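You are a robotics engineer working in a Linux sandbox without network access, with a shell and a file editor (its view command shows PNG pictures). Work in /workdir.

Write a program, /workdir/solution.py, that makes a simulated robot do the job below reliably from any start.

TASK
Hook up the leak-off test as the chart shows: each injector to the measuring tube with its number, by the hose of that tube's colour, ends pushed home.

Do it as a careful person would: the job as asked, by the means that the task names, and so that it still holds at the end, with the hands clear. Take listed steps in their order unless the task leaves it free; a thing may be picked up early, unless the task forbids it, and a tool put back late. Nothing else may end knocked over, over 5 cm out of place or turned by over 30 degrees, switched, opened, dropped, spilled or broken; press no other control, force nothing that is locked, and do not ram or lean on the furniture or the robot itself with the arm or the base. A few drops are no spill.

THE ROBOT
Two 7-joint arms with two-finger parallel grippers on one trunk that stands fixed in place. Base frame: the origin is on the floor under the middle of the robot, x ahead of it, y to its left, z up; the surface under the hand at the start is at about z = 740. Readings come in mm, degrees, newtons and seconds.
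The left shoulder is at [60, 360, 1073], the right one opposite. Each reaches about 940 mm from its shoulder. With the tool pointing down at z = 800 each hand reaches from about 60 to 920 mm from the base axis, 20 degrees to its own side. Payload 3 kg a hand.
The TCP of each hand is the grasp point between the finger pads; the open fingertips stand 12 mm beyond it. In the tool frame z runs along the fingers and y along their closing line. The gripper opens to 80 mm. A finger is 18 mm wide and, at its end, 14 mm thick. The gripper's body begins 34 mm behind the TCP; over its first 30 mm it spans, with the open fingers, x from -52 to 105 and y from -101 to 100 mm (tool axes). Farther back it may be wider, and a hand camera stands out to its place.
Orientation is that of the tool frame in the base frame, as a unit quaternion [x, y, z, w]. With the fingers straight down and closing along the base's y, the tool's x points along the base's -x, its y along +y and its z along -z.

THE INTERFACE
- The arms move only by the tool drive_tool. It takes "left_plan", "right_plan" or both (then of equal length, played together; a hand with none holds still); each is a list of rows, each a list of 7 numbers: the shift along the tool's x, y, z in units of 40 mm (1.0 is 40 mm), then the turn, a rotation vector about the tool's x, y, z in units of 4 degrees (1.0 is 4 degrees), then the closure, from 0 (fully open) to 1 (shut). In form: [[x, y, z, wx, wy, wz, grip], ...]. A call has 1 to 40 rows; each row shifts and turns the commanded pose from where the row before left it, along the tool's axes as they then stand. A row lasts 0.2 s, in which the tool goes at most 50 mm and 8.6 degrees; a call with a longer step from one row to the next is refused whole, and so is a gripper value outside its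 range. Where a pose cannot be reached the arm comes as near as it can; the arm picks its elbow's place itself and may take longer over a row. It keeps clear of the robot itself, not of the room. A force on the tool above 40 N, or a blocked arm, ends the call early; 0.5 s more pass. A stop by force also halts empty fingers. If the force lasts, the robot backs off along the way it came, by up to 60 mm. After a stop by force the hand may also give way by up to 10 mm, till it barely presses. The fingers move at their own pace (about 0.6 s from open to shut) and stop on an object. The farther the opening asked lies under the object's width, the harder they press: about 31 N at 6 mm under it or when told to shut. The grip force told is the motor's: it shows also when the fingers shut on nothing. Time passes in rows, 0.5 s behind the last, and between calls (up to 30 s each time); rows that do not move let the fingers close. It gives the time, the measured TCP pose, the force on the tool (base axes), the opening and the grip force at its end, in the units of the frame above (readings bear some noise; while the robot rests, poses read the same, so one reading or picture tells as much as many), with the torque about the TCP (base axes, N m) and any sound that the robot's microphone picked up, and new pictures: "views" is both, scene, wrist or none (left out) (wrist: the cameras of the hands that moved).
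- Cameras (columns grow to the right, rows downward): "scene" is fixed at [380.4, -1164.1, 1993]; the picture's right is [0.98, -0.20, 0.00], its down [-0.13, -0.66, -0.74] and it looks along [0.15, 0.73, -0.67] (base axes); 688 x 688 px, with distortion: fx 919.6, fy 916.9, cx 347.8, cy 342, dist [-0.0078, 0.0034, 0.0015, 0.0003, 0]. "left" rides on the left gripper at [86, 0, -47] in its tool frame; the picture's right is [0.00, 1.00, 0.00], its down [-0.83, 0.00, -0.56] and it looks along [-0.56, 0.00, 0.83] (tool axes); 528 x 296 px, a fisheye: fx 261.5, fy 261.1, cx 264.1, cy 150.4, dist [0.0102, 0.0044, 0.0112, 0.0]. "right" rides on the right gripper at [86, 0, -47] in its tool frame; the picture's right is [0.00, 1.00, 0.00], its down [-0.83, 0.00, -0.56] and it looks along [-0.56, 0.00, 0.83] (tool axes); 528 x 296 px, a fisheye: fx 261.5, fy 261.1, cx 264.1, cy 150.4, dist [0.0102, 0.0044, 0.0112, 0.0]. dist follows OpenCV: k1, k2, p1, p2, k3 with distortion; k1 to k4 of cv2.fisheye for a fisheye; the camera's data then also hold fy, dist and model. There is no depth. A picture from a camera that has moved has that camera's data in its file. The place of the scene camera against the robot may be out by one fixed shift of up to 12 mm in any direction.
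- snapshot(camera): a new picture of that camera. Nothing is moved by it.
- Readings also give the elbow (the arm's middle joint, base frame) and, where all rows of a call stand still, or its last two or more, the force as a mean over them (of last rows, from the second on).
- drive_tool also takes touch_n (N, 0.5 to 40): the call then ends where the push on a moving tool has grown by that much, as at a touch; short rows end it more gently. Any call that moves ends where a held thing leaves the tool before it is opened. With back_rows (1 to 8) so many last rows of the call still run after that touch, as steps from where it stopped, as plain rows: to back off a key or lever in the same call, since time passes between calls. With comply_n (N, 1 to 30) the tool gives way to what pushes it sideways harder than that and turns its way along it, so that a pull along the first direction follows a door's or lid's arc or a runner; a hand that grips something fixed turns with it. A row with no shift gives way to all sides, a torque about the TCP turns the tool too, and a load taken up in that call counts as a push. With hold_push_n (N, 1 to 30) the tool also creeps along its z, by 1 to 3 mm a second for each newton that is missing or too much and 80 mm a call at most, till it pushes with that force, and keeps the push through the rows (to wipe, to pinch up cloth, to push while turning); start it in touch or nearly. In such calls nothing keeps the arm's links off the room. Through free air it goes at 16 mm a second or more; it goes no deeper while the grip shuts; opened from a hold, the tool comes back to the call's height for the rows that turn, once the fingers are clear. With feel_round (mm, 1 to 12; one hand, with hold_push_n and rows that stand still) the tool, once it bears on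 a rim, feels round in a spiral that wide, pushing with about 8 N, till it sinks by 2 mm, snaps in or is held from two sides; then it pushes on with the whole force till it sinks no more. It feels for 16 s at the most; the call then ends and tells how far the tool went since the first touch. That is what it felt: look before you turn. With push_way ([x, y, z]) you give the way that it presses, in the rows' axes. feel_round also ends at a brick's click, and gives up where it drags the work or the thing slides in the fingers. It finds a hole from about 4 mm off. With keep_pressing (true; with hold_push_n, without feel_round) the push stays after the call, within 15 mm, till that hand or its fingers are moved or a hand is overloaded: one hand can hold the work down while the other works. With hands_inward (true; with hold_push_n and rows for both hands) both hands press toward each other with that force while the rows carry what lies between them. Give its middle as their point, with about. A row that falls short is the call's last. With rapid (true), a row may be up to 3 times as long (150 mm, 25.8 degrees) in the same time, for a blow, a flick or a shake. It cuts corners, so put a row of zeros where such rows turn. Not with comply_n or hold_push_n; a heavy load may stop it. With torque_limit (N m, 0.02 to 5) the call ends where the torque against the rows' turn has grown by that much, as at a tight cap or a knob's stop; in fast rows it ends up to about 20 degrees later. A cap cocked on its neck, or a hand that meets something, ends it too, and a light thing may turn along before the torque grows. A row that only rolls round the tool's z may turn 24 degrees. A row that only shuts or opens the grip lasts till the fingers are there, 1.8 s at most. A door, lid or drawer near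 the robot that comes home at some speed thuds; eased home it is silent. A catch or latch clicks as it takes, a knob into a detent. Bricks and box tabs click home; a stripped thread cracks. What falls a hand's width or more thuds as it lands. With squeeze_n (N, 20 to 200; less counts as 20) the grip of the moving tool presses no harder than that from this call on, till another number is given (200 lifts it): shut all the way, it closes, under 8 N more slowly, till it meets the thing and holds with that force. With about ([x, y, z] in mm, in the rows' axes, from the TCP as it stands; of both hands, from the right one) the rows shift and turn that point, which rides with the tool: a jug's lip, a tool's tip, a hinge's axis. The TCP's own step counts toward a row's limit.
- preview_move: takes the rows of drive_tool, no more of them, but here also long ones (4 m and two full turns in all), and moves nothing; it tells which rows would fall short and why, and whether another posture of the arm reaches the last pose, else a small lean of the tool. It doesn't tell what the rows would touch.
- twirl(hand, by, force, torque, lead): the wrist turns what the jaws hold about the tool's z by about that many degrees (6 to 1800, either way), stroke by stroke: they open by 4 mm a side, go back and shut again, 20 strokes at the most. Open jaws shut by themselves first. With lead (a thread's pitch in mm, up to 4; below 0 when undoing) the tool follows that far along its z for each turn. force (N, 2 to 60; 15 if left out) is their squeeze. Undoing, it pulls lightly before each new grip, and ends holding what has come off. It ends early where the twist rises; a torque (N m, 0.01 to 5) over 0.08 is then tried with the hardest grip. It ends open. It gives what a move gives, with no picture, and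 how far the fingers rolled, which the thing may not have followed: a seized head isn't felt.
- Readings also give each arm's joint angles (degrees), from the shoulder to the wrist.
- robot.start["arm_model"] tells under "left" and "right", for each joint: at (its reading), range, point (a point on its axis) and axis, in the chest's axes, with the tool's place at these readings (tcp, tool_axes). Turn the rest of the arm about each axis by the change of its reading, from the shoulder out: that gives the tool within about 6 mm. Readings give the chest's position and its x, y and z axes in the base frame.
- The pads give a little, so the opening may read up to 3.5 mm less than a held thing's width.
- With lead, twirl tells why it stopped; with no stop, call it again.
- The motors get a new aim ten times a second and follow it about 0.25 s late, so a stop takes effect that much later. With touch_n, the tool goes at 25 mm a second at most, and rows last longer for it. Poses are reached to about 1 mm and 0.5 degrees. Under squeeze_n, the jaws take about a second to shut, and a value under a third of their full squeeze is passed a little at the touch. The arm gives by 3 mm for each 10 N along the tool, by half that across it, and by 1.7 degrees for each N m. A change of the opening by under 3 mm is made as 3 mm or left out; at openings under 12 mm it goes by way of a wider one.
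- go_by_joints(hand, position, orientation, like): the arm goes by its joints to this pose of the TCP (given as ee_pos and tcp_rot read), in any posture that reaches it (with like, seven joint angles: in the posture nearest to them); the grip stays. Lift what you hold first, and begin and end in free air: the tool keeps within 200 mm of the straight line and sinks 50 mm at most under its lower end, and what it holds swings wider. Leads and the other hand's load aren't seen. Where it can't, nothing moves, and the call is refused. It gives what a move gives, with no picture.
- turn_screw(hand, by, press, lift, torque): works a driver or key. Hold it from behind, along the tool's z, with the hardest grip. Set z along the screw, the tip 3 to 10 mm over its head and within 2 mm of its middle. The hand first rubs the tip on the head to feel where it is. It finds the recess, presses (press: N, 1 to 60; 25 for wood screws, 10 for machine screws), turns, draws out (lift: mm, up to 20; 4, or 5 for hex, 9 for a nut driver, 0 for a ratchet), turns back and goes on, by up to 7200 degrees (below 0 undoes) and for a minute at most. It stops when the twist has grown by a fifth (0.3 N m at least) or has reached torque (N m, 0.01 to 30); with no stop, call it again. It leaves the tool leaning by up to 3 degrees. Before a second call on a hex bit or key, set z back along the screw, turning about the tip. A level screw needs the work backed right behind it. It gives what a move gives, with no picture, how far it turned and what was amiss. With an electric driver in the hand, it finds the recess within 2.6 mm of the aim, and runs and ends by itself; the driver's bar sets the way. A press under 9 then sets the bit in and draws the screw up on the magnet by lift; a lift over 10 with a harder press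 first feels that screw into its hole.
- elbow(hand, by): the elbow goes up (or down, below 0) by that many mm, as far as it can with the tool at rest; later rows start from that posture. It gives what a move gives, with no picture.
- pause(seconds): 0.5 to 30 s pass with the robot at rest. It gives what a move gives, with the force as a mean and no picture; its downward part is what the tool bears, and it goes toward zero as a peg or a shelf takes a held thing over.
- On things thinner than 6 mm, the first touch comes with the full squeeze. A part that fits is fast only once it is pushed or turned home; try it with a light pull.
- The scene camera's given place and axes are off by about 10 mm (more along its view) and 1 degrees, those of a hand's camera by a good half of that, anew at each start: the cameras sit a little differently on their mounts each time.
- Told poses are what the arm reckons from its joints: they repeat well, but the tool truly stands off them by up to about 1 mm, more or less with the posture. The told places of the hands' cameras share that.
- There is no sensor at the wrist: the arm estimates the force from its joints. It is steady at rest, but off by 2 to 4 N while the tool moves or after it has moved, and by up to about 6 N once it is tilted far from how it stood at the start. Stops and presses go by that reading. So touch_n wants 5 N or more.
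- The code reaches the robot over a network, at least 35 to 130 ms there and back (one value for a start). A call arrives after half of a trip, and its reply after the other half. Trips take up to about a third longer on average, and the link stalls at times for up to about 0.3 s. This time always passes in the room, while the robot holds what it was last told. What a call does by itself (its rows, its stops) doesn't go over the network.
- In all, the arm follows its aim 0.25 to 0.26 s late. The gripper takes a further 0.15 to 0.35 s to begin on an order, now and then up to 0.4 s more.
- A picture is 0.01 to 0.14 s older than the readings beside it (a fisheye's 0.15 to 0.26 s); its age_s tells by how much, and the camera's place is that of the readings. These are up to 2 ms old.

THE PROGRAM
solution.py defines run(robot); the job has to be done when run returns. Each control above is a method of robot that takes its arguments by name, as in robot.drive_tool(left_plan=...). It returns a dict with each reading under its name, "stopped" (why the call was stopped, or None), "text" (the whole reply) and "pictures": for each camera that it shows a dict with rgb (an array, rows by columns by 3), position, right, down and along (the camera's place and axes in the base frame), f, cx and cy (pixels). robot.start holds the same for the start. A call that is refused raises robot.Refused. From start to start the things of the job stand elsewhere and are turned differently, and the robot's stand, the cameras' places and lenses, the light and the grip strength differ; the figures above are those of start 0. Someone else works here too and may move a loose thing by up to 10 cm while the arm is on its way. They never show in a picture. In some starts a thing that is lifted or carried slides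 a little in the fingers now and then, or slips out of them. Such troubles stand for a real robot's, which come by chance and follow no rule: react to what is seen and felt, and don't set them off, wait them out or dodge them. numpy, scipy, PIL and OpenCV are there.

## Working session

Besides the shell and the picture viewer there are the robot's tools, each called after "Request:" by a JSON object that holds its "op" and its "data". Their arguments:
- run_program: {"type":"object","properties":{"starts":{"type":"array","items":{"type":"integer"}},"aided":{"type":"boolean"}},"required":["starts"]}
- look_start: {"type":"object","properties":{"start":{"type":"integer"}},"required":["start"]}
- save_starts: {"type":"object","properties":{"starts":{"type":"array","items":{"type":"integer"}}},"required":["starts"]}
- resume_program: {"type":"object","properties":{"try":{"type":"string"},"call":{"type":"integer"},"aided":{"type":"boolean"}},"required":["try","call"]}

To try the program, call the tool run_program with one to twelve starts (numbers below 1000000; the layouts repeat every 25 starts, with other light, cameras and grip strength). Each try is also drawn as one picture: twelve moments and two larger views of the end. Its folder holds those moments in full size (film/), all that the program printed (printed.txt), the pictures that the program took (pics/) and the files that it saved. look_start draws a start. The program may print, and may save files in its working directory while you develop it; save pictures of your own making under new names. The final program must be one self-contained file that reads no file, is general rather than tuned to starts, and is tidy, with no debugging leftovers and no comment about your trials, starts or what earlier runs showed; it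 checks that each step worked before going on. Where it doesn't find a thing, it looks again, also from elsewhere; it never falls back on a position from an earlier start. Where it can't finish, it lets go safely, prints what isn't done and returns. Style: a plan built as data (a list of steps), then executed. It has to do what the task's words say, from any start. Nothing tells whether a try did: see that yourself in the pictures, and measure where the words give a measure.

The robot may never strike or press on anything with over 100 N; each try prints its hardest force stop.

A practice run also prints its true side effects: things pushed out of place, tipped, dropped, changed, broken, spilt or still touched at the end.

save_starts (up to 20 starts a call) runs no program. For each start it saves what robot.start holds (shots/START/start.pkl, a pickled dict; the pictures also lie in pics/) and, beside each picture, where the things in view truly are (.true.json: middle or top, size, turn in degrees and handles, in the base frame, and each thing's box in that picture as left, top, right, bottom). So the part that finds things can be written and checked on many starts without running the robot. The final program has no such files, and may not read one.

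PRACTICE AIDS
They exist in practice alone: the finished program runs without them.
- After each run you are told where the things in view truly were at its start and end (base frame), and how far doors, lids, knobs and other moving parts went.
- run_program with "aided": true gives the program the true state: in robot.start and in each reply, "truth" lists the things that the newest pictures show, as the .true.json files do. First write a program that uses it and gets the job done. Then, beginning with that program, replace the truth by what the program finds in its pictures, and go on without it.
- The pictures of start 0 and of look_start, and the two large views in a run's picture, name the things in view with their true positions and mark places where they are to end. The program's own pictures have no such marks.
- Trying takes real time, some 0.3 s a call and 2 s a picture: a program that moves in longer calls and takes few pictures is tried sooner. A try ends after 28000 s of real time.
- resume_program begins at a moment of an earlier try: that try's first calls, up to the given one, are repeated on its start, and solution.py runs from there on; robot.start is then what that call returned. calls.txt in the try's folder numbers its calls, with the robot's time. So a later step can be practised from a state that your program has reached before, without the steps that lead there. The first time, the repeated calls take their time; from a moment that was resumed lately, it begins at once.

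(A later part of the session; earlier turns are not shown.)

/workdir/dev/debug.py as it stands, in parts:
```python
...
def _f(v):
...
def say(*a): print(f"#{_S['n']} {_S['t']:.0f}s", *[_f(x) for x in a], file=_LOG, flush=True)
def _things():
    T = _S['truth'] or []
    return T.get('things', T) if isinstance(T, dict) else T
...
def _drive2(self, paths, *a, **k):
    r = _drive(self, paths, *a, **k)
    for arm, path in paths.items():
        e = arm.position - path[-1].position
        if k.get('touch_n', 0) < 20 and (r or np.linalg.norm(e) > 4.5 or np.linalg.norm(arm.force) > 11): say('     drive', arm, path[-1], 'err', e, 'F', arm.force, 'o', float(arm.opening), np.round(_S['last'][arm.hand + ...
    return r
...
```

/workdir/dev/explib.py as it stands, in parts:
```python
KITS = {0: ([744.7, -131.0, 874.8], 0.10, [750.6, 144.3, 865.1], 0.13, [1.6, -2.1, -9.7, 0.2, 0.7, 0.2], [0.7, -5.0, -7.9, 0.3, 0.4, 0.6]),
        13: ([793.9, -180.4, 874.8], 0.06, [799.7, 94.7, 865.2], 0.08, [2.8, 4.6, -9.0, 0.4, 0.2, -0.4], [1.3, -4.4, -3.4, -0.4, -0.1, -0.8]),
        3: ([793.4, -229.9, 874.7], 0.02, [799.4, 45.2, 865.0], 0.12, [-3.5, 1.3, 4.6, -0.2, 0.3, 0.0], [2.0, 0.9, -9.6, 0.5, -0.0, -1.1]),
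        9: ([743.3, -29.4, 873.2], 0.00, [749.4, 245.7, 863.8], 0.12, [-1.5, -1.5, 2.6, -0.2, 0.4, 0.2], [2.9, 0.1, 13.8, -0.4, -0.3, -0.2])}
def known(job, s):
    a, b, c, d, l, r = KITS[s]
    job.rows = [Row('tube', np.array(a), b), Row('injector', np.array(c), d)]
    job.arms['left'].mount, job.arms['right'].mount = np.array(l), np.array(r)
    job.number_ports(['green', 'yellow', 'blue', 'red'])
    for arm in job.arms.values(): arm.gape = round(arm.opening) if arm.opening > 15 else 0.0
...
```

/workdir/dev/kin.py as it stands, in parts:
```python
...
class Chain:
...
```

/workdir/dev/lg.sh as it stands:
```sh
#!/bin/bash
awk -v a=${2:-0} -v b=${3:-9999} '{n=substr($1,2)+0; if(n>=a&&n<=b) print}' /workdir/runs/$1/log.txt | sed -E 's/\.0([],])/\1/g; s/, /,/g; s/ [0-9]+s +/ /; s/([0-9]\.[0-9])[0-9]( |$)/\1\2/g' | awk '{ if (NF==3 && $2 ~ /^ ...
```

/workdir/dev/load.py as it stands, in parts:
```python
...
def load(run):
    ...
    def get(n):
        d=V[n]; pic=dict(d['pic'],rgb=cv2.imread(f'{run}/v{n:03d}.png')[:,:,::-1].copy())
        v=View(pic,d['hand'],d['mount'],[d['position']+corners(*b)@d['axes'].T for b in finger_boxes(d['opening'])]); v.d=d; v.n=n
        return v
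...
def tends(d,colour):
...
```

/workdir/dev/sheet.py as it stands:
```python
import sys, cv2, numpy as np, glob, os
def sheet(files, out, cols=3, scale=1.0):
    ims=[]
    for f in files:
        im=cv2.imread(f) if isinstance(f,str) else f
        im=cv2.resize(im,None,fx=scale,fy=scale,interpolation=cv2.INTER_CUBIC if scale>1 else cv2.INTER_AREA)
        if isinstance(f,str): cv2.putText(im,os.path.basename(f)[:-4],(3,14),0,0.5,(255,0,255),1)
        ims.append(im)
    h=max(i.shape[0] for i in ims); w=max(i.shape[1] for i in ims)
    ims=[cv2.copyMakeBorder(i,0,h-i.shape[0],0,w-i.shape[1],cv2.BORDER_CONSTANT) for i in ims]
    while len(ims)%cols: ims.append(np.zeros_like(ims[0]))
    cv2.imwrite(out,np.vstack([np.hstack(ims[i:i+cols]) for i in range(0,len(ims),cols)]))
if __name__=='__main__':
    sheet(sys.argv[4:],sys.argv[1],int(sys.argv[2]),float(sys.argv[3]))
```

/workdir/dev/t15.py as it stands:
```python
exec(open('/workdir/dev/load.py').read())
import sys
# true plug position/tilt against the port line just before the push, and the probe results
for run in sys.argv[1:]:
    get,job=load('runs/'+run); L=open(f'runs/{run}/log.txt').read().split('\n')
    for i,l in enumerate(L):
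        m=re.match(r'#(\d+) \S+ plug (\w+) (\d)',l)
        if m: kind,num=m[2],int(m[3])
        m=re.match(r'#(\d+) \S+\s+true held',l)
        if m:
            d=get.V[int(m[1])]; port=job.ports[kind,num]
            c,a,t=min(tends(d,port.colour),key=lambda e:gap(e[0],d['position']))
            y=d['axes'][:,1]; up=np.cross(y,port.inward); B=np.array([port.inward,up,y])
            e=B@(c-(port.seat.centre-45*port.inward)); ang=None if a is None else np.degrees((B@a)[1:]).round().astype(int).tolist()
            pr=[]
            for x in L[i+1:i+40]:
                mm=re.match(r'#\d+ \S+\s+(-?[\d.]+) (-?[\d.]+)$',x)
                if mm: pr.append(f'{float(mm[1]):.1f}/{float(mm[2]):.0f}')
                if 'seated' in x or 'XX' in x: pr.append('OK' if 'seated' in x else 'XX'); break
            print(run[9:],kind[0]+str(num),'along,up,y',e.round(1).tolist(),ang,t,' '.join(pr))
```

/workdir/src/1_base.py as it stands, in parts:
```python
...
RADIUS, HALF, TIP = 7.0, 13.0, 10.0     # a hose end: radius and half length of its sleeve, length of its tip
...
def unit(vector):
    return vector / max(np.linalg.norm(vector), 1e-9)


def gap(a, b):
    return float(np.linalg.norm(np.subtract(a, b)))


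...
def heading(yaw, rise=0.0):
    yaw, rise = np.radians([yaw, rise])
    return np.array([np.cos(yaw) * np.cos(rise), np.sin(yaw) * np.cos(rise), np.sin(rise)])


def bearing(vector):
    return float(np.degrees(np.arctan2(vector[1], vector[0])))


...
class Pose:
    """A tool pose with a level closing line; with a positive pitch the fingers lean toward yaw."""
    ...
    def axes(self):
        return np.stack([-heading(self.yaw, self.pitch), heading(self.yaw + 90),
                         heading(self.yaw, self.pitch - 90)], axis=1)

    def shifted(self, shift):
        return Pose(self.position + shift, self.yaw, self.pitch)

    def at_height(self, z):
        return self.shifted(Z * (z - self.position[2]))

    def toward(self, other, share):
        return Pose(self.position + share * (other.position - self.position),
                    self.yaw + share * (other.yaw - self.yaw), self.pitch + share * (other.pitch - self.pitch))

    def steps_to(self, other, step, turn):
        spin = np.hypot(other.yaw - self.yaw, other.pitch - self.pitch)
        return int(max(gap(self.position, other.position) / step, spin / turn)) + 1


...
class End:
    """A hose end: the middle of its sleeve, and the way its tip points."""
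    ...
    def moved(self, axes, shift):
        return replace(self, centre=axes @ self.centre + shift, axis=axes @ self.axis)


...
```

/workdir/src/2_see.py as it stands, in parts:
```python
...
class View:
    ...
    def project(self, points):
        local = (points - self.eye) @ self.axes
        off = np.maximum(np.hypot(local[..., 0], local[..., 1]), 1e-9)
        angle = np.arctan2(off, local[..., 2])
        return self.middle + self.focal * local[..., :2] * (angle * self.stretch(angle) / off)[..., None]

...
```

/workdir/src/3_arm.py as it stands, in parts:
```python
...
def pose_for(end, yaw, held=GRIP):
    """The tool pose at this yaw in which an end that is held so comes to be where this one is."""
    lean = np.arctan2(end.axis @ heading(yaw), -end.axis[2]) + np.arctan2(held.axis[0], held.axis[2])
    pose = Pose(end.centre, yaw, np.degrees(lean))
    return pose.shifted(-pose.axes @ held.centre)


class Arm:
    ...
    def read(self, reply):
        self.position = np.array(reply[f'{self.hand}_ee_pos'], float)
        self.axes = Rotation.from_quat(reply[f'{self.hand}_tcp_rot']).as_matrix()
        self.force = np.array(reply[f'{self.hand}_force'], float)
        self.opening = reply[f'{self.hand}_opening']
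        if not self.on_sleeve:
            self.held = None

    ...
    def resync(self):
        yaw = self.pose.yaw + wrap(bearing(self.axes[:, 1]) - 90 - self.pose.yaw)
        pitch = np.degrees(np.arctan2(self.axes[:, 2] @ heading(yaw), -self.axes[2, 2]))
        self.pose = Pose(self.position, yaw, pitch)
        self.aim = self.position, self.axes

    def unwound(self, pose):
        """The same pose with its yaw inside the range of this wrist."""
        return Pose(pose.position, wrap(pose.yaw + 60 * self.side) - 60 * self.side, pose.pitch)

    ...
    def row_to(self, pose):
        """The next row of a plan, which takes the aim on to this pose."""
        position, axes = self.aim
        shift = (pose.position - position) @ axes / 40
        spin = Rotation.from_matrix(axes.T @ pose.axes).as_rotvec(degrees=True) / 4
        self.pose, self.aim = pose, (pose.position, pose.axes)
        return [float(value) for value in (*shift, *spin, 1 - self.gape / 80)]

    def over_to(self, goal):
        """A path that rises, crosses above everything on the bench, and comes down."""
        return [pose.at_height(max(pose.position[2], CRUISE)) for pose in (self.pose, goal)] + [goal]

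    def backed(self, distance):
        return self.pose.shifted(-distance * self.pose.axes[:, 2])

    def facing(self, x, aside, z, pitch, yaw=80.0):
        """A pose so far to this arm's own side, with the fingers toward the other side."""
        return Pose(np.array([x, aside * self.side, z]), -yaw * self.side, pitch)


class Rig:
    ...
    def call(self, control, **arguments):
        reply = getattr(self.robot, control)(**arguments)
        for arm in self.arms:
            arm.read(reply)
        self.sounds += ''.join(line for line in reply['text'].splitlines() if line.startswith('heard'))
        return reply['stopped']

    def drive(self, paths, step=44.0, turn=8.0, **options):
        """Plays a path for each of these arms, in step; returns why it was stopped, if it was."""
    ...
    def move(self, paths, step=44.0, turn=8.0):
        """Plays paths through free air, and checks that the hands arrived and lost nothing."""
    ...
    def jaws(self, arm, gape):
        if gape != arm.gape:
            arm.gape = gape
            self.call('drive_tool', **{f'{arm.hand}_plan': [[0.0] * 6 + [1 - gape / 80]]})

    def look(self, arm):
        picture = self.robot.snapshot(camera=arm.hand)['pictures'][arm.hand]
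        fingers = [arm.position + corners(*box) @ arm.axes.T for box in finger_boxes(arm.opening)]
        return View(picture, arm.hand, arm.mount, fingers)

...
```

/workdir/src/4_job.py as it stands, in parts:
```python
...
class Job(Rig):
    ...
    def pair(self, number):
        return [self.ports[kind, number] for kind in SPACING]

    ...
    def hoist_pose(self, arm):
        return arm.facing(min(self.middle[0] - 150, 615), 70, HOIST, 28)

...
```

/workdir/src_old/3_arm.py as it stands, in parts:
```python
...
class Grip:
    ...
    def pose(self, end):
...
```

```bash
cd /workdir && cat > dev/t16.py <<'E'
exec(open('/workdir/dev/load.py').read())
import sys
# rows of crops round the true end nearest to the hand: run:colour:from:to
rows=[]
for a in sys.argv[1:]:
    run,col,lo,hi=a.split(':'); get,job=load('runs/'+run); ns=[n for n in get.V if int(lo)<=n<=int(hi)][:5]
    ref=get.V[ns[-1]]['position']; txt=[]
    for n in ns:
        v=get(n); E=tends(v.d,col)
        if not E: rows.append(np.zeros((300,300,3),np.uint8)); continue
        c,ax,t=min(E,key=lambda e:gap(e[0],ref)); txt.append(f'{n}:{c.astype(int).tolist()} t{t}')
        u=v.project(c); M=np.array([[2.0,0,150-2*u[0]],[0,2.0,150-2*u[1]]])
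        im=cv2.warpAffine(v.rgb[:,:,::-1],M,(300,300),flags=cv2.INTER_CUBIC); cv2.circle(im,(150,150),2,(255,0,255),-1)
        cv2.putText(im,f'{run[9:]} {n}',(3,14),0,0.5,(255,0,255),1); rows.append(im)
    rows+= [np.zeros((300,300,3),np.uint8)]*(5-len(ns)); print(run,' '.join(txt))
sheet(rows,'v/a.png',5,1.0)
E
python3 dev/t16.py 014_start9:blue:304:314 014_start3:yellow:258:264 014_start13:blue:186:192 014_start13:yellow:353:363 014_start13:green:559:571
```

```text
014_start9 304:[611, -16, 1249] t9 306:[611, -16, 1249] t9 308:[611, -16, 1249] t9 311:[611, -16, 1249] t9 313:[611, -16, 1249] t9
014_start3 258:[607, 104, 952] t2 260:[607, 104, 952] t3 262:[607, 104, 952] t3
014_start13 186:[619, 94, 1019] t11 188:[619, 93, 1018] t11 190:[622, 95, 1018] t11
014_start13 353:[626, -4, 1176] t3 355:[626, -4, 1176] t4 357:[626, -4, 1176] t4 360:[626, -4, 1176] t3 362:[626, -4, 1176] t3
014_start13 559:[630, -20, 955] t13 561:[630, -20, 955] t13 563:[630, -19, 953] t13 566:[630, -19, 953] t13 568:[633, 3, 952] t12
```

View /workdir/v/a.png

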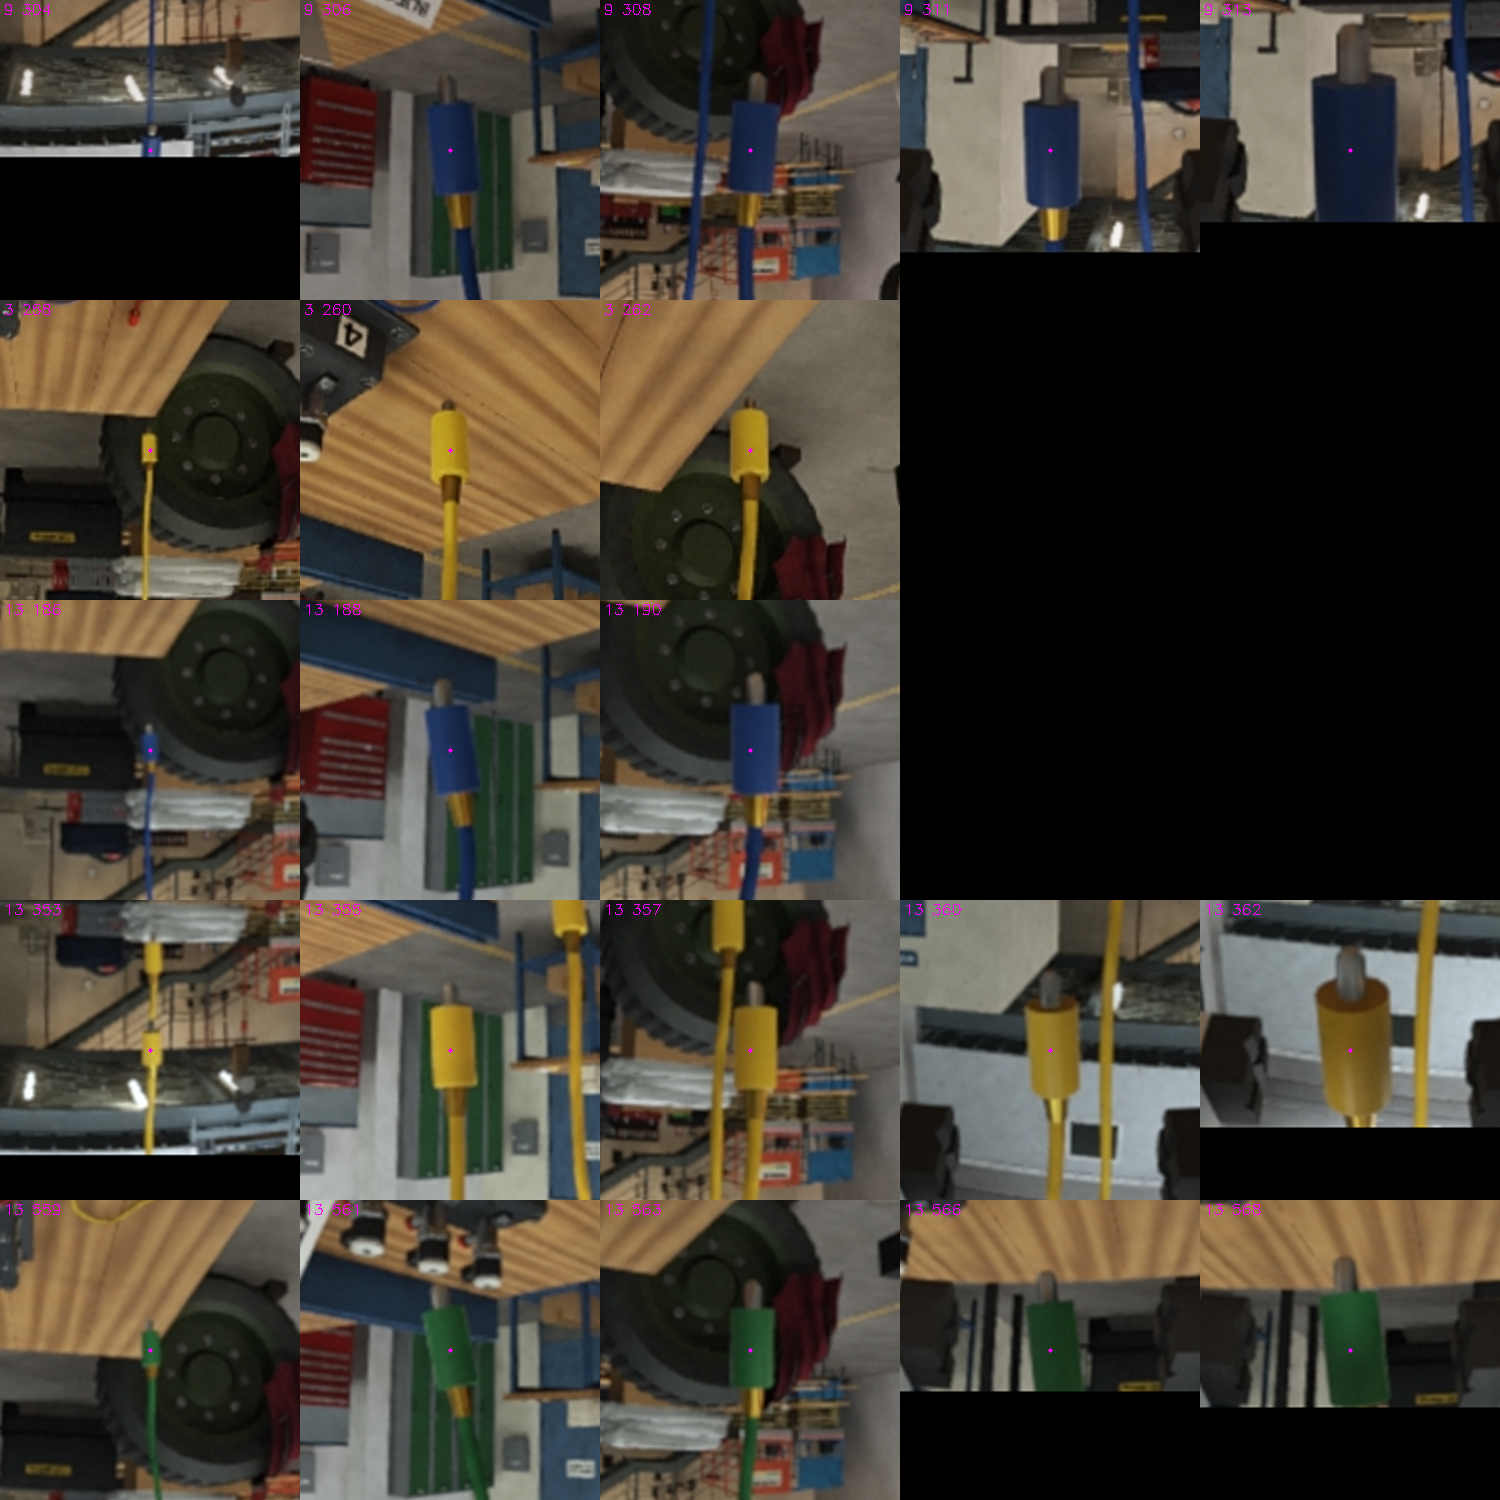

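```bash
cd /workdir
cat dev/exp.sh; cat dev/explib.py | head -40
```

```text
#!/bin/bash
# build solution.py = src + experiment file (defines experiment(job, robot)) + debug wrapper
cd /workdir
python3 - "$1" <<'P'
import sys,glob
s='\n\n\n'.join(open(f).read().strip('\n') for f in sorted(glob.glob('src/*.py')))+'\n'
s+=open('dev/explib.py').read()+open(sys.argv[1]).read()+open('dev/debug.py').read()
open('solution.py','w').write(s)
compile(s,'solution.py','exec')
P

KITS = {0: ([744.7, -131.0, 874.8], 0.10, [750.6, 144.3, 865.1], 0.13, [1.6, -2.1, -9.7, 0.2, 0.7, 0.2], [0.7, -5.0, -7.9, 0.3, 0.4, 0.6]),
        13: ([793.9, -180.4, 874.8], 0.06, [799.7, 94.7, 865.2], 0.08, [2.8, 4.6, -9.0, 0.4, 0.2, -0.4], [1.3, -4.4, -3.4, -0.4, -0.1, -0.8]),
        3: ([793.4, -229.9, 874.7], 0.02, [799.4, 45.2, 865.0], 0.12, [-3.5, 1.3, 4.6, -0.2, 0.3, 0.0], [2.0, 0.9, -9.6, 0.5, -0.0, -1.1]),
        9: ([743.3, -29.4, 873.2], 0.00, [749.4, 245.7, 863.8], 0.12, [-1.5, -1.5, 2.6, -0.2, 0.4, 0.2], [2.9, 0.1, 13.8, -0.4, -0.3, -0.2])}
def known(job, s):
    a, b, c, d, l, r = KITS[s]
    job.rows = [Row('tube', np.array(a), b), Row('injector', np.array(c), d)]
    job.arms['left'].mount, job.arms['right'].mount = np.array(l), np.array(r)
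    job.number_ports(['green', 'yellow', 'blue', 'red'])
    for arm in job.arms.values(): arm.gape = round(arm.opening) if arm.opening > 15 else 0.0
def P(x, y, z, yaw=0, pitch=0): return Pose(np.array([x, y, z], float), yaw, pitch)
def things(r, word):
    T = r.get('truth') or []; T = T.get('things', T) if isinstance(T, dict) else T
    return [t for t in T if word in t['name']]
def scene(robot, word='red', tag=''):
    r = robot.snapshot(camera='scene'); cv2.imwrite(f"s{_S['n']:03d}.png", r['pictures']['scene']['rgb'][:, :, ::-1])
    say(tag, f"{r.get('time_s', _S['t']):.2f}", [(t['centre'], t.get('tilt'), t.get('yaw')) if 'end' in t['name'] else t.get('corners') for t in things(r, word)])
def run(robot):
    experiment(Job(robot), robot)
def together(robot, goals, step=30, turn=6):
    goals = {arm: arm.unwound(p) for arm, p in goals.items()}
    n = max(len(list(between([arm.pose, p], step, turn))) for arm, p in goals.items())
    plans = {}
    for arm, p in goals.items():
        a = arm.pose
        plans[f'{arm.hand}_plan'] = arm.rows([Pose(a.position + (p.position - a.position) * s, a.yaw + (p.yaw - a.yaw) * s, a.pitch + (p.pitch - a.pitch) * s) for s in list(np.arange(1, n + 1) / n) + [1]], 99, 99)
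    r = robot.drive_tool(**plans)
    for arm, p in goals.items():
        arm.read(r); arm.pose = p; arm.aim = p.position, p.axes
        say('together', arm, p, arm.position - p.position, arm.force, float(arm.opening))
def true_ends(colour):
    T = _S['truth']; T = T.get('things', T) if isinstance(T, dict) else T
    hose = [np.array(c) for t in T if t['name'] == colour + ' hose' for c in t['corners']]
    out = []
    for t in T:
        if t['name'] == colour + ' hose end':
            c = np.array(t['centre']); h = min(hose, key=lambda p: gap(p, c)) if hose else c + Z
            out.append((c, unit(c - h) if gap(h, c) < 30 else -Z, t['tilt']))
    return sorted(out, key=lambda e: e[0][2])
```

View /workdir/start0/pics/000_scene.png

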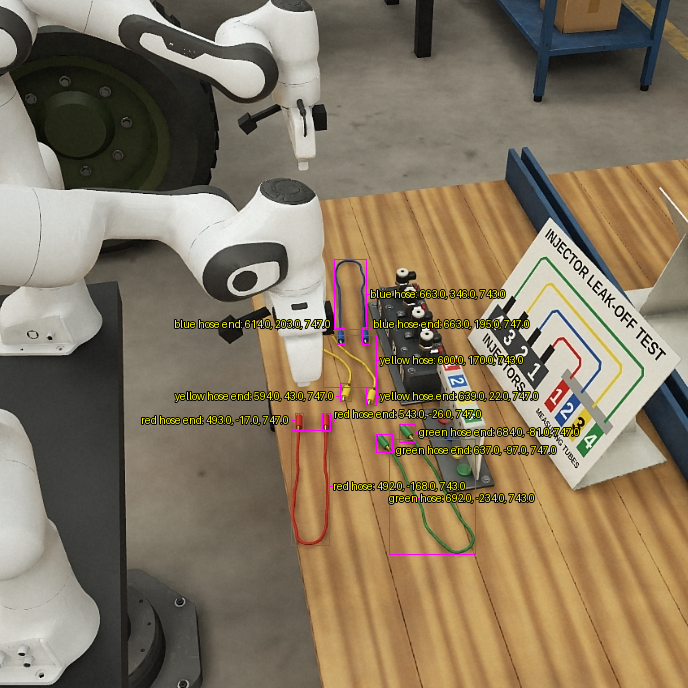

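```bash
cd /workdir && python3 - <<'E'
s=open('dev/explib.py').read()
s=s[:s.index('def together')].replace("job.arms['left'].mount, job.arms['right'].mount","job.left.mount, job.right.mount").replace("job.arms.values()","job.arms")
open('dev/explib.py','w').write(s)
E
cat > dev/e3.py <<'E'
def experiment(job, robot):
    known(job, 3); L, R = job.arms; T = []
    def q(arm): return np.round(_S['last'][arm.hand + '_joint angles']).astype(int)
    def go(tag, arm, path, n=3):
        rows = []
        for goal in path:
            start, goal = arm.pose, arm.unwound(goal); count = start.steps_to(goal, 40, 8)
            rows += [arm.row_to(start.toward(goal, (i + 1) / count)) for i in range(count)]
        for i in range(0, len(rows), n):
            job.call('drive_tool', **{f'{arm.hand}_plan': rows[i:i + n]})
            T.append((tag, arm.hand, rows[i:i + n], arm.position, arm.axes, _S['last'][arm.hand + '_joint angles'], _S['last'][arm.hand + '_elbow']))
        say(tag, arm, path[-1], q(arm), round(gap(arm.position, arm.pose.position)))
        arm.resync()
    def rest(arm): go('rest', arm, arm.over_to(arm.facing(450, 480, 1110, 15, 45)))
    def looks(taker, holder, z, pitch):
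        for ahead, zz in ((-170, 1130), (-50, 1160), (70, 1120)):
            position = np.array([holder.position[0] + ahead, holder.position[1] + 370 * taker.side, zz])
            go('far', taker, taker.over_to(Pose(position, bearing(holder.position - position), 48)))
        c = np.array([615, 10 * taker.side, z]); yaw = -80 * taker.side
        for turn in (-35, 35): go('near', taker, [Pose(c - 70 * heading(yaw + turn) + 35 * Z, yaw + turn, 35)])
        go('take', taker, [Pose(c, yaw, pitch)])
    for holder, taker, pitch in ((L, R, 50), (R, L, 70)):
        rest(L); rest(R)
        go('pick', holder, holder.over_to(holder.facing(540, 300, 800, 0)))
        top = job.hoist_pose(holder)
        go('lift', holder, [holder.pose.shifted(140 * Z), top.shifted(Y * (holder.position[1] - top.position[1])), top])
        looks(taker, holder, 1050, pitch)
        go('beside', holder, [top.shifted(150 * holder.side * Y - 60 * Z)])
        go('top', taker, [job.hoist_pose(taker)])
        looks(holder, taker, 960, pitch)
        t, j = job.pair(1 if holder is L else 4)
        before = pose_for(t.seat, 180).shifted(-45 * t.inward)
        go('wait', L, [L.facing(666, t.mouth[1] + 300, 1030, 30, 60)])
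        go('tube', R, [Pose(before.position * (1, 1, 0) + (-90, 0, 1060), 130), before.at_height(980), before])
        go('back', R, [R.backed(100)]); rest(R)
        before = pose_for(j.seat, -45).shifted(-45 * j.inward)
        go('inj', L, [before.shifted(40 * Z - 50 * X), before])
        go('back', L, [L.backed(100)]); rest(L)
        for arm in (L, R):
            t0 = _S['t']; job.call('elbow', hand=arm.hand, by=300); say('elbow', arm, q(arm), _S['t'] - t0, _S['last']['text'][:200].replace('\n', '|'))
    _pickle.dump(T, open('traj.pkl', 'wb'))
E
dev/exp.sh dev/e3.py
```

```text
(no output)
```

Request:
{"op": "run_program", "data": {"starts": [3]}}

```text
start 3: the program ran to its end; ended at 230 s after 173 calls; force stops 0; side effects: none; picture: runs/015_start3/film.png
truly, at the start (base frame, mm): red hose middle [550.0, -240.0, 743.0]; red hose end middle [561.0, -89.0, 747.0], turned 6.0 degrees; red hose end middle [610.0, -101.0, 747.0], turned 158.0 degrees; blue hose middle [713.0, 69.0, 743.0]; blue hose end middle [681.0, -70.0, 747.0], turned 148.0 degrees; blue hose end middle [729.0, -86.0, 747.0], turned 142.0 degrees; yellow hose middle [502.0, 200.0, 733.0]; yellow hose end middle [554.0, 58.0, 747.0], turned -146.0 degrees; yellow hose end middle [597.0, 85.0, 747.0], turned -148.0 degrees; green hose middle [656.0, -329.0, 743.0]; green hose end middle [678.0, -180.0, 747.0], turned 152.0 degrees; green hose end middle [725.0, -195.0, 747.0], turned -10.0 degrees
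truly, at the end (base frame, mm): red hose middle [550.0, -240.0, 743.0]; red hose end middle [561.0, -89.0, 747.0], turned 6.0 degrees; red hose end middle [610.0, -101.0, 747.0], turned 158.0 degrees; blue hose middle [713.0, 69.0, 743.0]; blue hose end middle [681.0, -70.0, 747.0], turned 148.0 degrees; blue hose end middle [729.0, -86.0, 747.0], turned 142.0 degrees; yellow hose middle [502.0, 200.0, 733.0]; yellow hose end middle [554.0, 58.0, 747.0], turned -146.0 degrees; yellow hose end middle [597.0, 85.0, 747.0], turned -148.0 degrees; green hose middle [656.0, -329.0, 743.0]; green hose end middle [678.0, -180.0, 747.0], turned 152.0 degrees; green hose end middle [725.0, -195.0, 747.0], turned -10.0 degrees
calls 173 pics 0 sim 230.0 real 136
```

```bash
cd /workdir && dev/lg.sh 015_start3 0 999 230
```

```text
#0 kit [[[793.4,-229.9,874.7] 0.02] [[799.4,45.2,865] 0.12]] [[-3.5,1.3,4.6,-0.2,0.3,0] [2,0.9,-9.6,0.5,-0,-1.1]] [green yellow blue red]
#4 rest L P([450,480,1110] -45 15) [10,-34,-28,145,-3,58,-59] 0
#7 rest R P([450,-480,1110] 45 15) [7,-34,-27,145,-1,58,-61] 1
#12 pick L P([540,300,800] -80 0) [24,21,-15,139,16,21,-84] 3
#20 lift L P([615,70,1410] -80 28) [37,15,-24,56,31,96,-58] 3
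#23 far R P([446,-298,1130] 65 48) [32,-48,-34,158,25,43,-78] 1
#25 far R P([566,-298,1160] 82 48) [58,-23,-59,126,32,63,-96] 0
#27 far R P([686,-298,1120] 101 48) [37,34,-61,87,68,107,-126] 0
#30 near R P([566,-59,1085] 45 35) [123,40,-101,129,78,46,-66] 1
#33 near R P([645,-73,1085] 115 35) [64,36,-63,89,63,94,-121] 2
#35 take R P([615,-10,1050] 80 50) [85,24,-66,115,86,58,-108] 1
#37 beside L P([615,220,1350] -80 28) [31,0,-27,83,28,90,-74] 4
#41 top R P([615,-70,1410] 80 28) [65,25,-72,56,54,104,-65] 3
#45 far L P([443,301,1130] -65 48) [24,-46,-28,157,32,47,-84] 3
#47 far L P([563,301,1160] -82 48) [43,-17,-47,126,39,67,-102] 1
#49 far L P([683,300,1120] -101 48) [30,28,-50,88,62,102,-124] 1
#52 near L P([645,73,995] -115 35) [54,33,-45,96,58,80,-125] 1
#55 near L P([566,59,995] -45 35) [89,9,-55,133,65,13,-68] 1
#57 take L P([615,10,960] -80 50) [66,26,-44,116,91,52,-118] 1
#59 wait L P([666,133,1030] -60 30) [73,21,-60,115,59,46,-81] 0
#67 tube R P([730,-167,881] 180 -40) [44,39,-23,115,36,-8,-187] 3
#68 back R P([665,-169,959] 180 -40) [67,25,-43,130,35,-5,-184] 2
#76 rest R P([450,-480,1110] 45 15) [98,47,-132,140,48,80,-101] 2
#79 inj L P([795,-48,929] -45 50) [56,58,-38,75,98,28,-80] 0
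#80 back L P([741,7,993] -45 50) [64,40,-42,97,98,28,-89] 2
#86 rest L P([450,480,1110] -45 15) [26,-41,-42,144,-15,61,-49] 2
#87 !!  ['left hand out of reach,approached as far as the arm can: row 1']
#87 elbow L [-8,-30,-13,144,8,60,-68] 1.6 time_s: 116.3|left_ee_pos: [450.3,478.4,1110.5]|left_tcp_rot: [0.377,0.917,-0.054,0.12]|left_force: [0.6,1.7,-0.8]|left_torque: [-0.28,-0.02,-0.05]|left_opening: 79.9|left_grasp_force: 0.1
#88 !!  ['right hand out of reach,approached as far as the arm can: row 1']
#88 elbow R [137,31,-162,143,26,64,-83] 1.7 time_s: 118.0|left_ee_pos: [450.5,478.7,1110.6]|left_tcp_rot: [0.377,0.917,-0.054,0.12]|left_force: [1.1,1.7,-0.9]|left_torque: [-0.27,0.07,-0.02]|left_opening: 79.9|left_grasp_force: 0.
#89 rest L P([450,480,1110] -45 15) [-8,-30,-13,144,8,59,-68] 1
#90 rest R P([450,-480,1110] 45 15) [133,32,-158,143,28,65,-85] 0
#95 pick R P([540,-300,800] 80 0) [139,-29,-138,136,-44,28,-42] 3
#103 lift R P([615,-70,1410] 80 28) [155,-22,-115,58,0,91,-45] 1
#106 far L P([444,299,1130] -65 48) [16,-42,-20,157,40,50,-90] 1
#108 far L P([564,299,1160] -82 48) [27,-13,-33,125,44,71,-105] 0
#110 far L P([685,299,1120] -101 48) [20,24,-34,88,55,97,-122] 1
#112 near L P([645,73,1085] -115 35) [39,22,-26,91,45,81,-114] 1
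#115 near L P([566,59,1085] -45 35) [50,-5,-18,135,22,17,-33] 2
#118 take L P([615,10,1050] -80 70) [51,14,-31,119,100,59,-126] 1
#120 beside R P([615,-220,1350] 80 28) [112,1,-107,83,28,90,-74] 1
#124 top L P([615,70,1410] -80 28) [47,17,-38,55,37,98,-60] 1
#128 far R P([445,-301,1130] 65 48) [128,47,-147,152,71,86,-110] 1
#130 far R P([566,-301,1160] 82 48) [120,15,-134,123,59,84,-114] 1
#132 far R P([686,-302,1120] 101 48) [132,-29,-129,91,25,81,-106] 1
#135 near R P([566,-59,995] 45 35) [160,-8,-127,138,26,4,-39] 2
#138 near R P([645,-73,995] 115 35) [149,-40,-120,100,1,59,-94] 2
#141 take R P([615,-10,960] 80 70) [136,-68,-101,125,25,4,-104] 1
#145 wait L P([666,7,1030] -60 30) [56,22,-30,106,45,36,-63] 2
#153 tube R P([730,-293,881] 180 -40) [138,-44,-134,111,-109,21,-93] 3
#154 back R P([665,-292,954] 180 -40) [128,-24,-126,126,-99,14,-94] 1
#162 rest R P([450,-480,1110] 45 15) [118,36,-146,142,36,70,-91] 1
#165 inj L P([795,147,929] -45 50) [33,39,-21,95,95,30,-105] 0
#166 back L P([741,201,993] -45 50) [33,23,-23,110,90,31,-106] 1
#171 rest L P([450,480,1110] -45 15) [8,-34,-28,145,-2,58,-60] 1
#172 !!  ['left hand out of reach,approached as far as the arm can: row 1']
#172 elbow L [2,-32,-22,145,2,58,-64] 1.1 time_s: 228.7|left_ee_pos: [450.3,481.3,1108.9]|left_tcp_rot: [0.379,0.915,-0.052,0.124]|left_force: [1.6,2,-1]|left_torque: [-0.31,0.14,-0.07]|left_opening: 79.9|left_grasp_force: 0.1|le
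#173 !!  ['right hand out of reach,approached as far as the arm can: row 1']
#173 elbow R [139,31,-163,144,25,64,-82] 1.3 time_s: 230.0|left_ee_pos: [450.1,481.2,1109]|left_tcp_rot: [0.379,0.915,-0.052,0.124]|left_force: [1.7,0.7,-0.3]|left_torque: [-0.2,0.19,-0.02]|left_opening: 79.9|left_grasp_force: 0.1
```

```bash
cd /workdir && cat > dev/t17.py <<'E'
import sys,pickle; sys.path.insert(0,'dev')
exec(open('dev/load.py').read()); from kin import Chain
st=pickle.load(open('shots/3/start.pkl','rb')); C={h:Chain(st,h) for h in ('left','right')}
T=pickle.load(open('runs/015_start3/traj.pkl','rb'))
np.set_printoptions(linewidth=200,suppress=True)
last={h:C[h].at for h in C}; out=[]
for tag,h,rows,p,R,q,el in T:
    c=C[h]; q=np.radians(q); q0=last[h]; last[h]=q
    qm=(q+q0)/2; x,Q,A,P=c.fk(qm); J=np.vstack([np.cross(A,x-P).T/300,A.T]); n=np.linalg.svd(J)[2][-1]; n*=np.sign(n[2])
    out.append((tag,h,len(rows),np.degrees(qm),np.degrees(q-q0),n))
for tag,h,k,qm,dq,n in out[:75]: print(tag,h[0],k,qm.round().astype(int),dq.round().astype(int),n.round(2),round(n@dq,1))
pickle.dump(out,open('/tmp/o.pkl','wb'))
E
python3 dev/t17.py | sed -E 's/ +/ /g; s/\[ /[/g' | head -48
```

```text
rest l 3 [13 -15 3 128 0 65 10] [-2 -9 -5 10 -1 -5 -18] [-0.71 -0.01 0.66 -0. 0.19 0. -0.15] 0.4
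rest l 3 [11 -25 -6 138 -1 60 -14] [-2 -10 -12 10 -2 -5 -29] [-0.68 0.03 0.61 0. 0.31 -0. -0.25] 0.2
rest l 3 [10 -32 -21 144 -2 58 -44] [-1 -5 -16 2 -2 1 -31] [-0.63 0.13 0.56 0. 0.4 -0.01 -0.32] 0.1
rest l 1 [10 -34 -29 145 -3 58 -59] [0 0 0 0 0 0 0] [-0.61 0.19 0.53 0.01 0.43 -0.02 -0.35] 0.0
rest r 3 [6 -24 1 135 1 67 -1] [0 -7 -8 8 -2 -6 -23] [-0.7 -0. 0.61 -0. 0.28 0. -0.24] 0.0
rest r 3 [6 -31 -11 142 -1 61 -30] [0 -5 -17 6 -1 -5 -36] [-0.66 0.07 0.58 0. 0.37 -0.01 -0.3 ] -0.1
rest r 2 [7 -33 -23 145 -1 58 -54] [1 0 -7 -1 0 0 -13] [-0.62 0.15 0.55 0. 0.42 -0.01 -0.34] 0.1
pick l 3 [13 -30 -27 144 -3 57 -61] [7 8 2 -1 1 -2 -4] [-0.62 0.16 0.57 0. 0.4 -0.02 -0.32] 0.1
pick l 3 [20 -19 -24 141 -2 54 -66] [8 15 5 -5 0 -5 -6] [-0.67 0.09 0.64 0. 0.28 -0.01 -0.22] 0.2
pick l 3 [26 -5 -20 139 -1 45 -71] [2 13 2 1 3 -12 -4] [-0.7 0.02 0.7 0. 0.09 -0. -0.07] 0.8
pick l 3 [25 8 -18 140 6 32 -77] [-2 14 4 1 9 -14 -7] [-0.7 -0.03 0.68 0. -0.19 -0.01 0.14] 1.2
pick l 1 [24 18 -15 140 13 23 -82] [0 6 1 -1 5 -4 -4] [-0.62 -0.06 0.55 0.02 -0.45 -0.04 0.32] -3.3
lift l 3 [26 13 -18 140 9 28 -80] [3 -16 -6 1 -12 14 9] [-0.67 -0.05 0.63 0.01 -0.32 -0.03 0.23] 0.5
lift l 3 [27 -1 -21 137 3 43 -76] [-1 -11 0 -7 0 16 -1] [-0.71 0. 0.71 -0. 0.01 0. -0.01] 0.6
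lift l 3 [26 -8 -21 127 6 58 -77] [-1 -4 -1 -13 5 15 -3] [-0.71 0.04 0.68 -0. 0.13 0.01 -0.1 ] 1.0
lift l 3 [26 -9 -22 112 12 74 -79] [-1 3 -2 -19 7 16 -1] [-0.73 0.05 0.67 -0.01 0.13 0.02 -0.09] 0.8
lift l 3 [24 -3 -25 89 21 90 -79] [-3 10 -3 -26 11 17 1] [-0.72 0.02 0.69 -0. 0.05 0.01 -0.03] 0.8
lift l 3 [23 4 -25 71 29 100 -75] [2 5 3 -11 4 2 8] [-0.67 -0.02 0.73 0.01 -0.07 -0.02 0.03] 0.7
lift l 3 [30 9 -24 63 31 99 -66] [11 5 -2 -5 1 -4 9] [-0.62 -0.05 0.76 0.01 -0.15 -0.05 0.07] -7.8
lift l 1 [36 13 -24 58 31 97 -60] [1 3 2 -4 0 0 3] [-0.57 -0.06 0.78 0.02 -0.23 -0.07 0.09] 0.6
far r 3 [11 -37 -27 148 4 56 -64] [7 -8 -1 7 10 -6 -6] [-0.58 0.18 0.52 -0.01 0.47 0.02 -0.37] 0.3
far r 3 [23 -45 -31 155 17 48 -72] [17 -7 -6 7 17 -10 -11] [-0.5 0.22 0.46 -0.03 0.55 0.12 -0.42] 0.2
far r 1 [32 -48 -34 158 25 43 -78] [0 0 0 0 0 0 0] [-0.45 0.24 0.43 -0.05 0.58 0.17 -0.43] -0.0
far r 3 [38 -42 -39 150 26 47 -83] [12 13 -11 -16 3 8 -9] [-0.49 0.28 0.43 -0.05 0.54 0.18 -0.4 ] 0.0
far r 3 [51 -29 -52 134 30 57 -92] [15 12 -15 -16 4 12 -9] [-0.55 0.36 0.43 -0.04 0.47 0.2 -0.34] -1.7
far r 3 [60 -3 -68 117 47 78 -109] [3 40 -18 -19 29 30 -24] [-0.72 0.09 0.68 -0.01 0.08 0.06 -0.05] -4.8
far r 3 [49 26 -69 97 65 100 -123] [-24 17 16 -21 7 14 -5] [-0.35 -0.42 0.64 0.04 -0.38 -0.35 0.14] 2.7
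near r 3 [58 25 -71 101 67 89 -117] [43 -17 -21 28 -3 -35 17] [-0.33 -0.44 0.61 0.03 -0.4 -0.37 0.13] -1.5
near r 3 [98 23 -92 121 70 62 -98] [36 12 -21 12 10 -18 21] [0.09 -0.64 0.17 0.04 -0.5 -0.53 0.17] 1.2
near r 2 [119 34 -102 128 76 50 -77] [8 11 2 2 3 -7 21] [-0.25 0.63 0. -0.04 0.47 0.55 -0.14] -0.1
near r 3 [116 34 -97 125 74 51 -77] [-13 -12 8 -8 -7 10 -21] [0.16 -0.64 0.09 0.04 -0.49 -0.54 0.15] 1.0
near r 3 [97 27 -84 114 68 65 -96] [-25 -1 18 -13 -6 17 -18] [-0.11 -0.59 0.38 0.04 -0.49 -0.48 0.17] 1.1
near r 3 [74 31 -69 98 64 83 -113] [-21 9 12 -19 -2 20 -17] [-0.31 -0.45 0.59 0.04 -0.44 -0.37 0.15] -0.1
take r 3 [70 32 -65 98 69 84 -116] [13 -7 -3 17 12 -19 11] [-0.35 -0.41 0.62 0.03 -0.42 -0.36 0.11] 0.1
take r 2 [81 26 -66 111 80 66 -109] [8 -4 0 9 11 -16 3] [-0.41 -0.42 0.61 0.02 -0.36 -0.39 0.06] 1.3
beside l 3 [35 8 -24 67 29 94 -64] [-3 -12 -2 22 -3 -6 -11] [-0.63 -0.05 0.75 0.01 -0.14 -0.05 0.06] 1.7
beside l 1 [32 1 -26 80 28 90 -72] [-2 -2 -1 4 0 -1 -4] [-0.7 -0.01 0.71 0. -0.02 -0.01 0.01] 0.4
top r 3 [92 20 -74 112 75 59 -99] [14 -8 -15 -6 -21 2 17] [-0.36 -0.45 0.58 0.03 -0.39 -0.4 0.1 ] -1.3
top r 3 [100 16 -86 102 58 67 -84] [3 -1 -8 -14 -13 13 13] [-0.11 -0.54 0.44 0.05 -0.54 -0.4 0.22] 0.2
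top r 3 [90 18 -84 83 51 84 -73] [-22 5 11 -26 -2 22 9] [-0.11 -0.48 0.55 0.05 -0.55 -0.32 0.21] 1.0
top r 1 [72 23 -76 63 52 99 -67] [-14 4 6 -14 4 9 3] [-0.2 -0.35 0.69 0.05 -0.53 -0.24 0.15] 1.4
far l 3 [31 -7 -26 95 27 82 -74] [0 -15 2 25 -2 -15 0] [-0.74 0.05 0.66 -0.01 0.1 0.04 -0.07] 0.0
far l 3 [30 -23 -25 121 27 67 -76] [-1 -17 -1 27 2 -16 -3] [-0.71 0.14 0.56 -0.03 0.3 0.13 -0.22] -3.4
far l 3 [27 -38 -27 146 30 53 -81] [-5 -14 -3 23 4 -12 -7] [-0.59 0.2 0.49 -0.04 0.46 0.2 -0.34] -0.2
far l 1 [24 -46 -28 157 32 47 -84] [0 0 0 0 0 0 0] [-0.52 0.22 0.46 -0.05 0.52 0.22 -0.39] 0.0
far l 3 [29 -39 -33 150 33 51 -88] [10 14 -9 -15 2 7 -9] [-0.56 0.24 0.48 -0.05 0.47 0.22 -0.35] -0.1
far l 3 [39 -24 -42 134 36 60 -97] [9 15 -10 -17 5 12 -9] [-0.65 0.25 0.54 -0.04 0.35 0.2 -0.25] -0.1
far l 3 [44 -4 -51 117 46 77 -109] [1 25 -9 -18 14 20 -15] [-0.72 0.07 0.68 -0.01 0.07 0.06 -0.05] -1.8
```

```bash
cd /workdir
cat >> dev/explib.py <<'E'
KITS[9] = ([743.6, -29.4, 874.1], 0.0, [749.5, 245.4, 864.8], 0.06, [-2.3, -1.3, 2.6, -0.4, 0.5, 0.2], [2.9, 3.2, 12.8, 0, -0.3, 0])
def true_held(job, arm, port):
    job.look(arm); t = min([t for t in _things() if t['name'] == port.colour + ' hose end'], key=lambda t: gap(t['centre'], arm.position))
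    lean = t['tilt'] if port.kind == 'tube' else 0
    axis = heading(0, lean - 90)
    e = End(port.colour, np.array(t['centre']), axis).moved(arm.axes.T, -arm.position @ arm.axes)
    return End(port.colour, e.centre * (1, 0, 1), unit(e.axis * (1, 0, 1)))
E
cat > dev/e4.py <<'E'
def experiment(job, robot):
    known(job, 9); L, R = job.arms; port = job.ports['tube', 1]; R.pose.yaw = 180; R.resync()
    before = R.pose
    def state(home, f0): return f"{(home.position - R.position) @ X:.1f}/{(f0 - R.force) @ X:.0f}/z{(R.force - f0)[2]:.0f}" + ('SNAP' if 'snap' in job.sounds else '')
    def trial(tilt, up, side, remedy):
        job.move({R: [before]}, step=8); held = true_held(job, R, port)
        def at(tilt, depth, up=up):
            axis = heading(0, tilt); tip = port.mouth + (TIP + depth) * X + up * Z + side * Y
            return pose_for(End('red', tip - (HALF + TIP) * axis, axis), 180, held)
        home = at(tilt, 0); job.move({R: [at(tilt, -15)]}, step=6); fix = R.pose.position - R.position
        job.sounds, f0, out = '', R.force, []
        for depth in range(-6, 22, 3):
            job.drive({R: [at(tilt, depth).shifted(fix)]}, step=2); out.append(state(home, f0))
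            short, push = (home.position - R.position) @ X, (f0 - R.force) @ X
            if 'snap' in job.sounds or push > 24 or (short > 7.7 and push > 12): break
        if 'snap' not in job.sounds and short < 7.7:
            if remedy == 'rock':
                for d in (6, -6, 12, -12):
                    job.drive({R: [at(tilt + d, depth).shifted(fix)]}, step=2, turn=2); out.append(f'r{d}:' + state(at(tilt + d, 0), f0))
                    if 'snap' in job.sounds: break
            if remedy == 'regrip':
                job.drive({R: [at(tilt, -short).shifted(fix)]}, step=2); out.append('ease ' + state(home, f0))
                job.jaws(R, 17.0); out.append('open ' + _f(true_held(job, R, port))); job.jaws(R, 0.0); out.append('shut ' + _f(true_held(job, R, port)))
                for depth in range(-3, 22, 3):
                    job.drive({R: [at(tilt, depth).shifted(fix)]}, step=2); out.append(state(home, f0))
                    if 'snap' in job.sounds or (f0 - R.force) @ X > 26: break
        say('trial', tilt, up, side, remedy, held, ' '.join(out))
        job.drive({R: [R.pose.shifted(-(depth + 18) * X)]}, step=2)
    for t in [(0, 0, 0, ''), (0, 2, 0, ''), (0, -2, 0, ''), (0, 0, 2, ''), (0, 0, -2, ''), (0, 3, 0, ''), (0, -3, 0, ''), (0, 0, 3, ''), (0, 0, -3, ''),
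              (7, 0, 0, 'rock'), (-7, 0, 0, 'rock'), (12, 0, 0, 'rock'), (-12, 0, 0, 'rock'), (12, 2, 0, 'rock'), (12, -2, 0, 'rock'), (12, 0, 0, 'regrip'), (-12, 0, 0, 'regrip'), (18, 0, 0, 'regrip')]:
        if not R.on_sleeve: break
        trial(*t)
E
dev/exp.sh dev/e4.py
```

```text
(no output)
```

Request:
{"op": "resume_program", "data": {"try": "014_start9", "call": 88, "aided": true}}

```text
start 9: the program ran to its end; ended at 323 s after 135 calls; force stops 0; side effects: lo hose red a is still touched; lo hose red b is still touched; picture: runs/016_start9/film.png
truly, at the start (base frame, mm): red hose middle [526.0, -57.0, 744.0]; red hose end middle [507.0, 95.0, 747.0], turned 0.0 degrees; red hose end middle [556.0, 88.0, 747.0], turned -4.0 degrees; blue hose middle [625.0, 406.0, 743.0]; blue hose end middle [584.0, 261.0, 747.0], turned 161.0 degrees; blue hose end middle [633.0, 255.0, 747.0], turned 92.0 degrees; yellow hose middle [459.0, 315.0, 736.0]; yellow hose end middle [487.0, 166.0, 747.0], turned -157.0 degrees; yellow hose end middle [534.0, 185.0, 747.0], turned -157.0 degrees; green hose middle [594.0, -98.0, 744.0]; green hose end middle [615.0, 49.0, 747.0], turned 161.0 degrees; green hose end middle [665.0, 38.0, 747.0], turned 148.0 degrees
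truly, at the end (base frame, mm): red hose middle [608.0, 152.0, 949.0]; red hose end middle [621.0, 329.0, 1022.0], turned -168.0 degrees; red hose end middle [714.0, 34.0, 866.0], turned -94.0 degrees; blue hose middle [625.0, 406.0, 743.0]; blue hose end middle [584.0, 261.0, 747.0], turned 161.0 degrees; blue hose end middle [633.0, 255.0, 747.0], turned 92.0 degrees; yellow hose middle [459.0, 315.0, 736.0]; yellow hose end middle [487.0, 166.0, 747.0], turned -157.0 degrees; yellow hose end middle [534.0, 185.0, 747.0], turned -157.0 degrees; green hose middle [560.0, -82.0, 743.0]; green hose end middle [596.0, 61.0, 747.0], turned -26.0 degrees; green hose end middle [664.0, 37.0, 747.0], turned -14.0 degrees; hose chart middle [932.0, 129.0, 873.0], turned -98.0 degrees
calls 135 pics 20 sim 322.9 real 520
```

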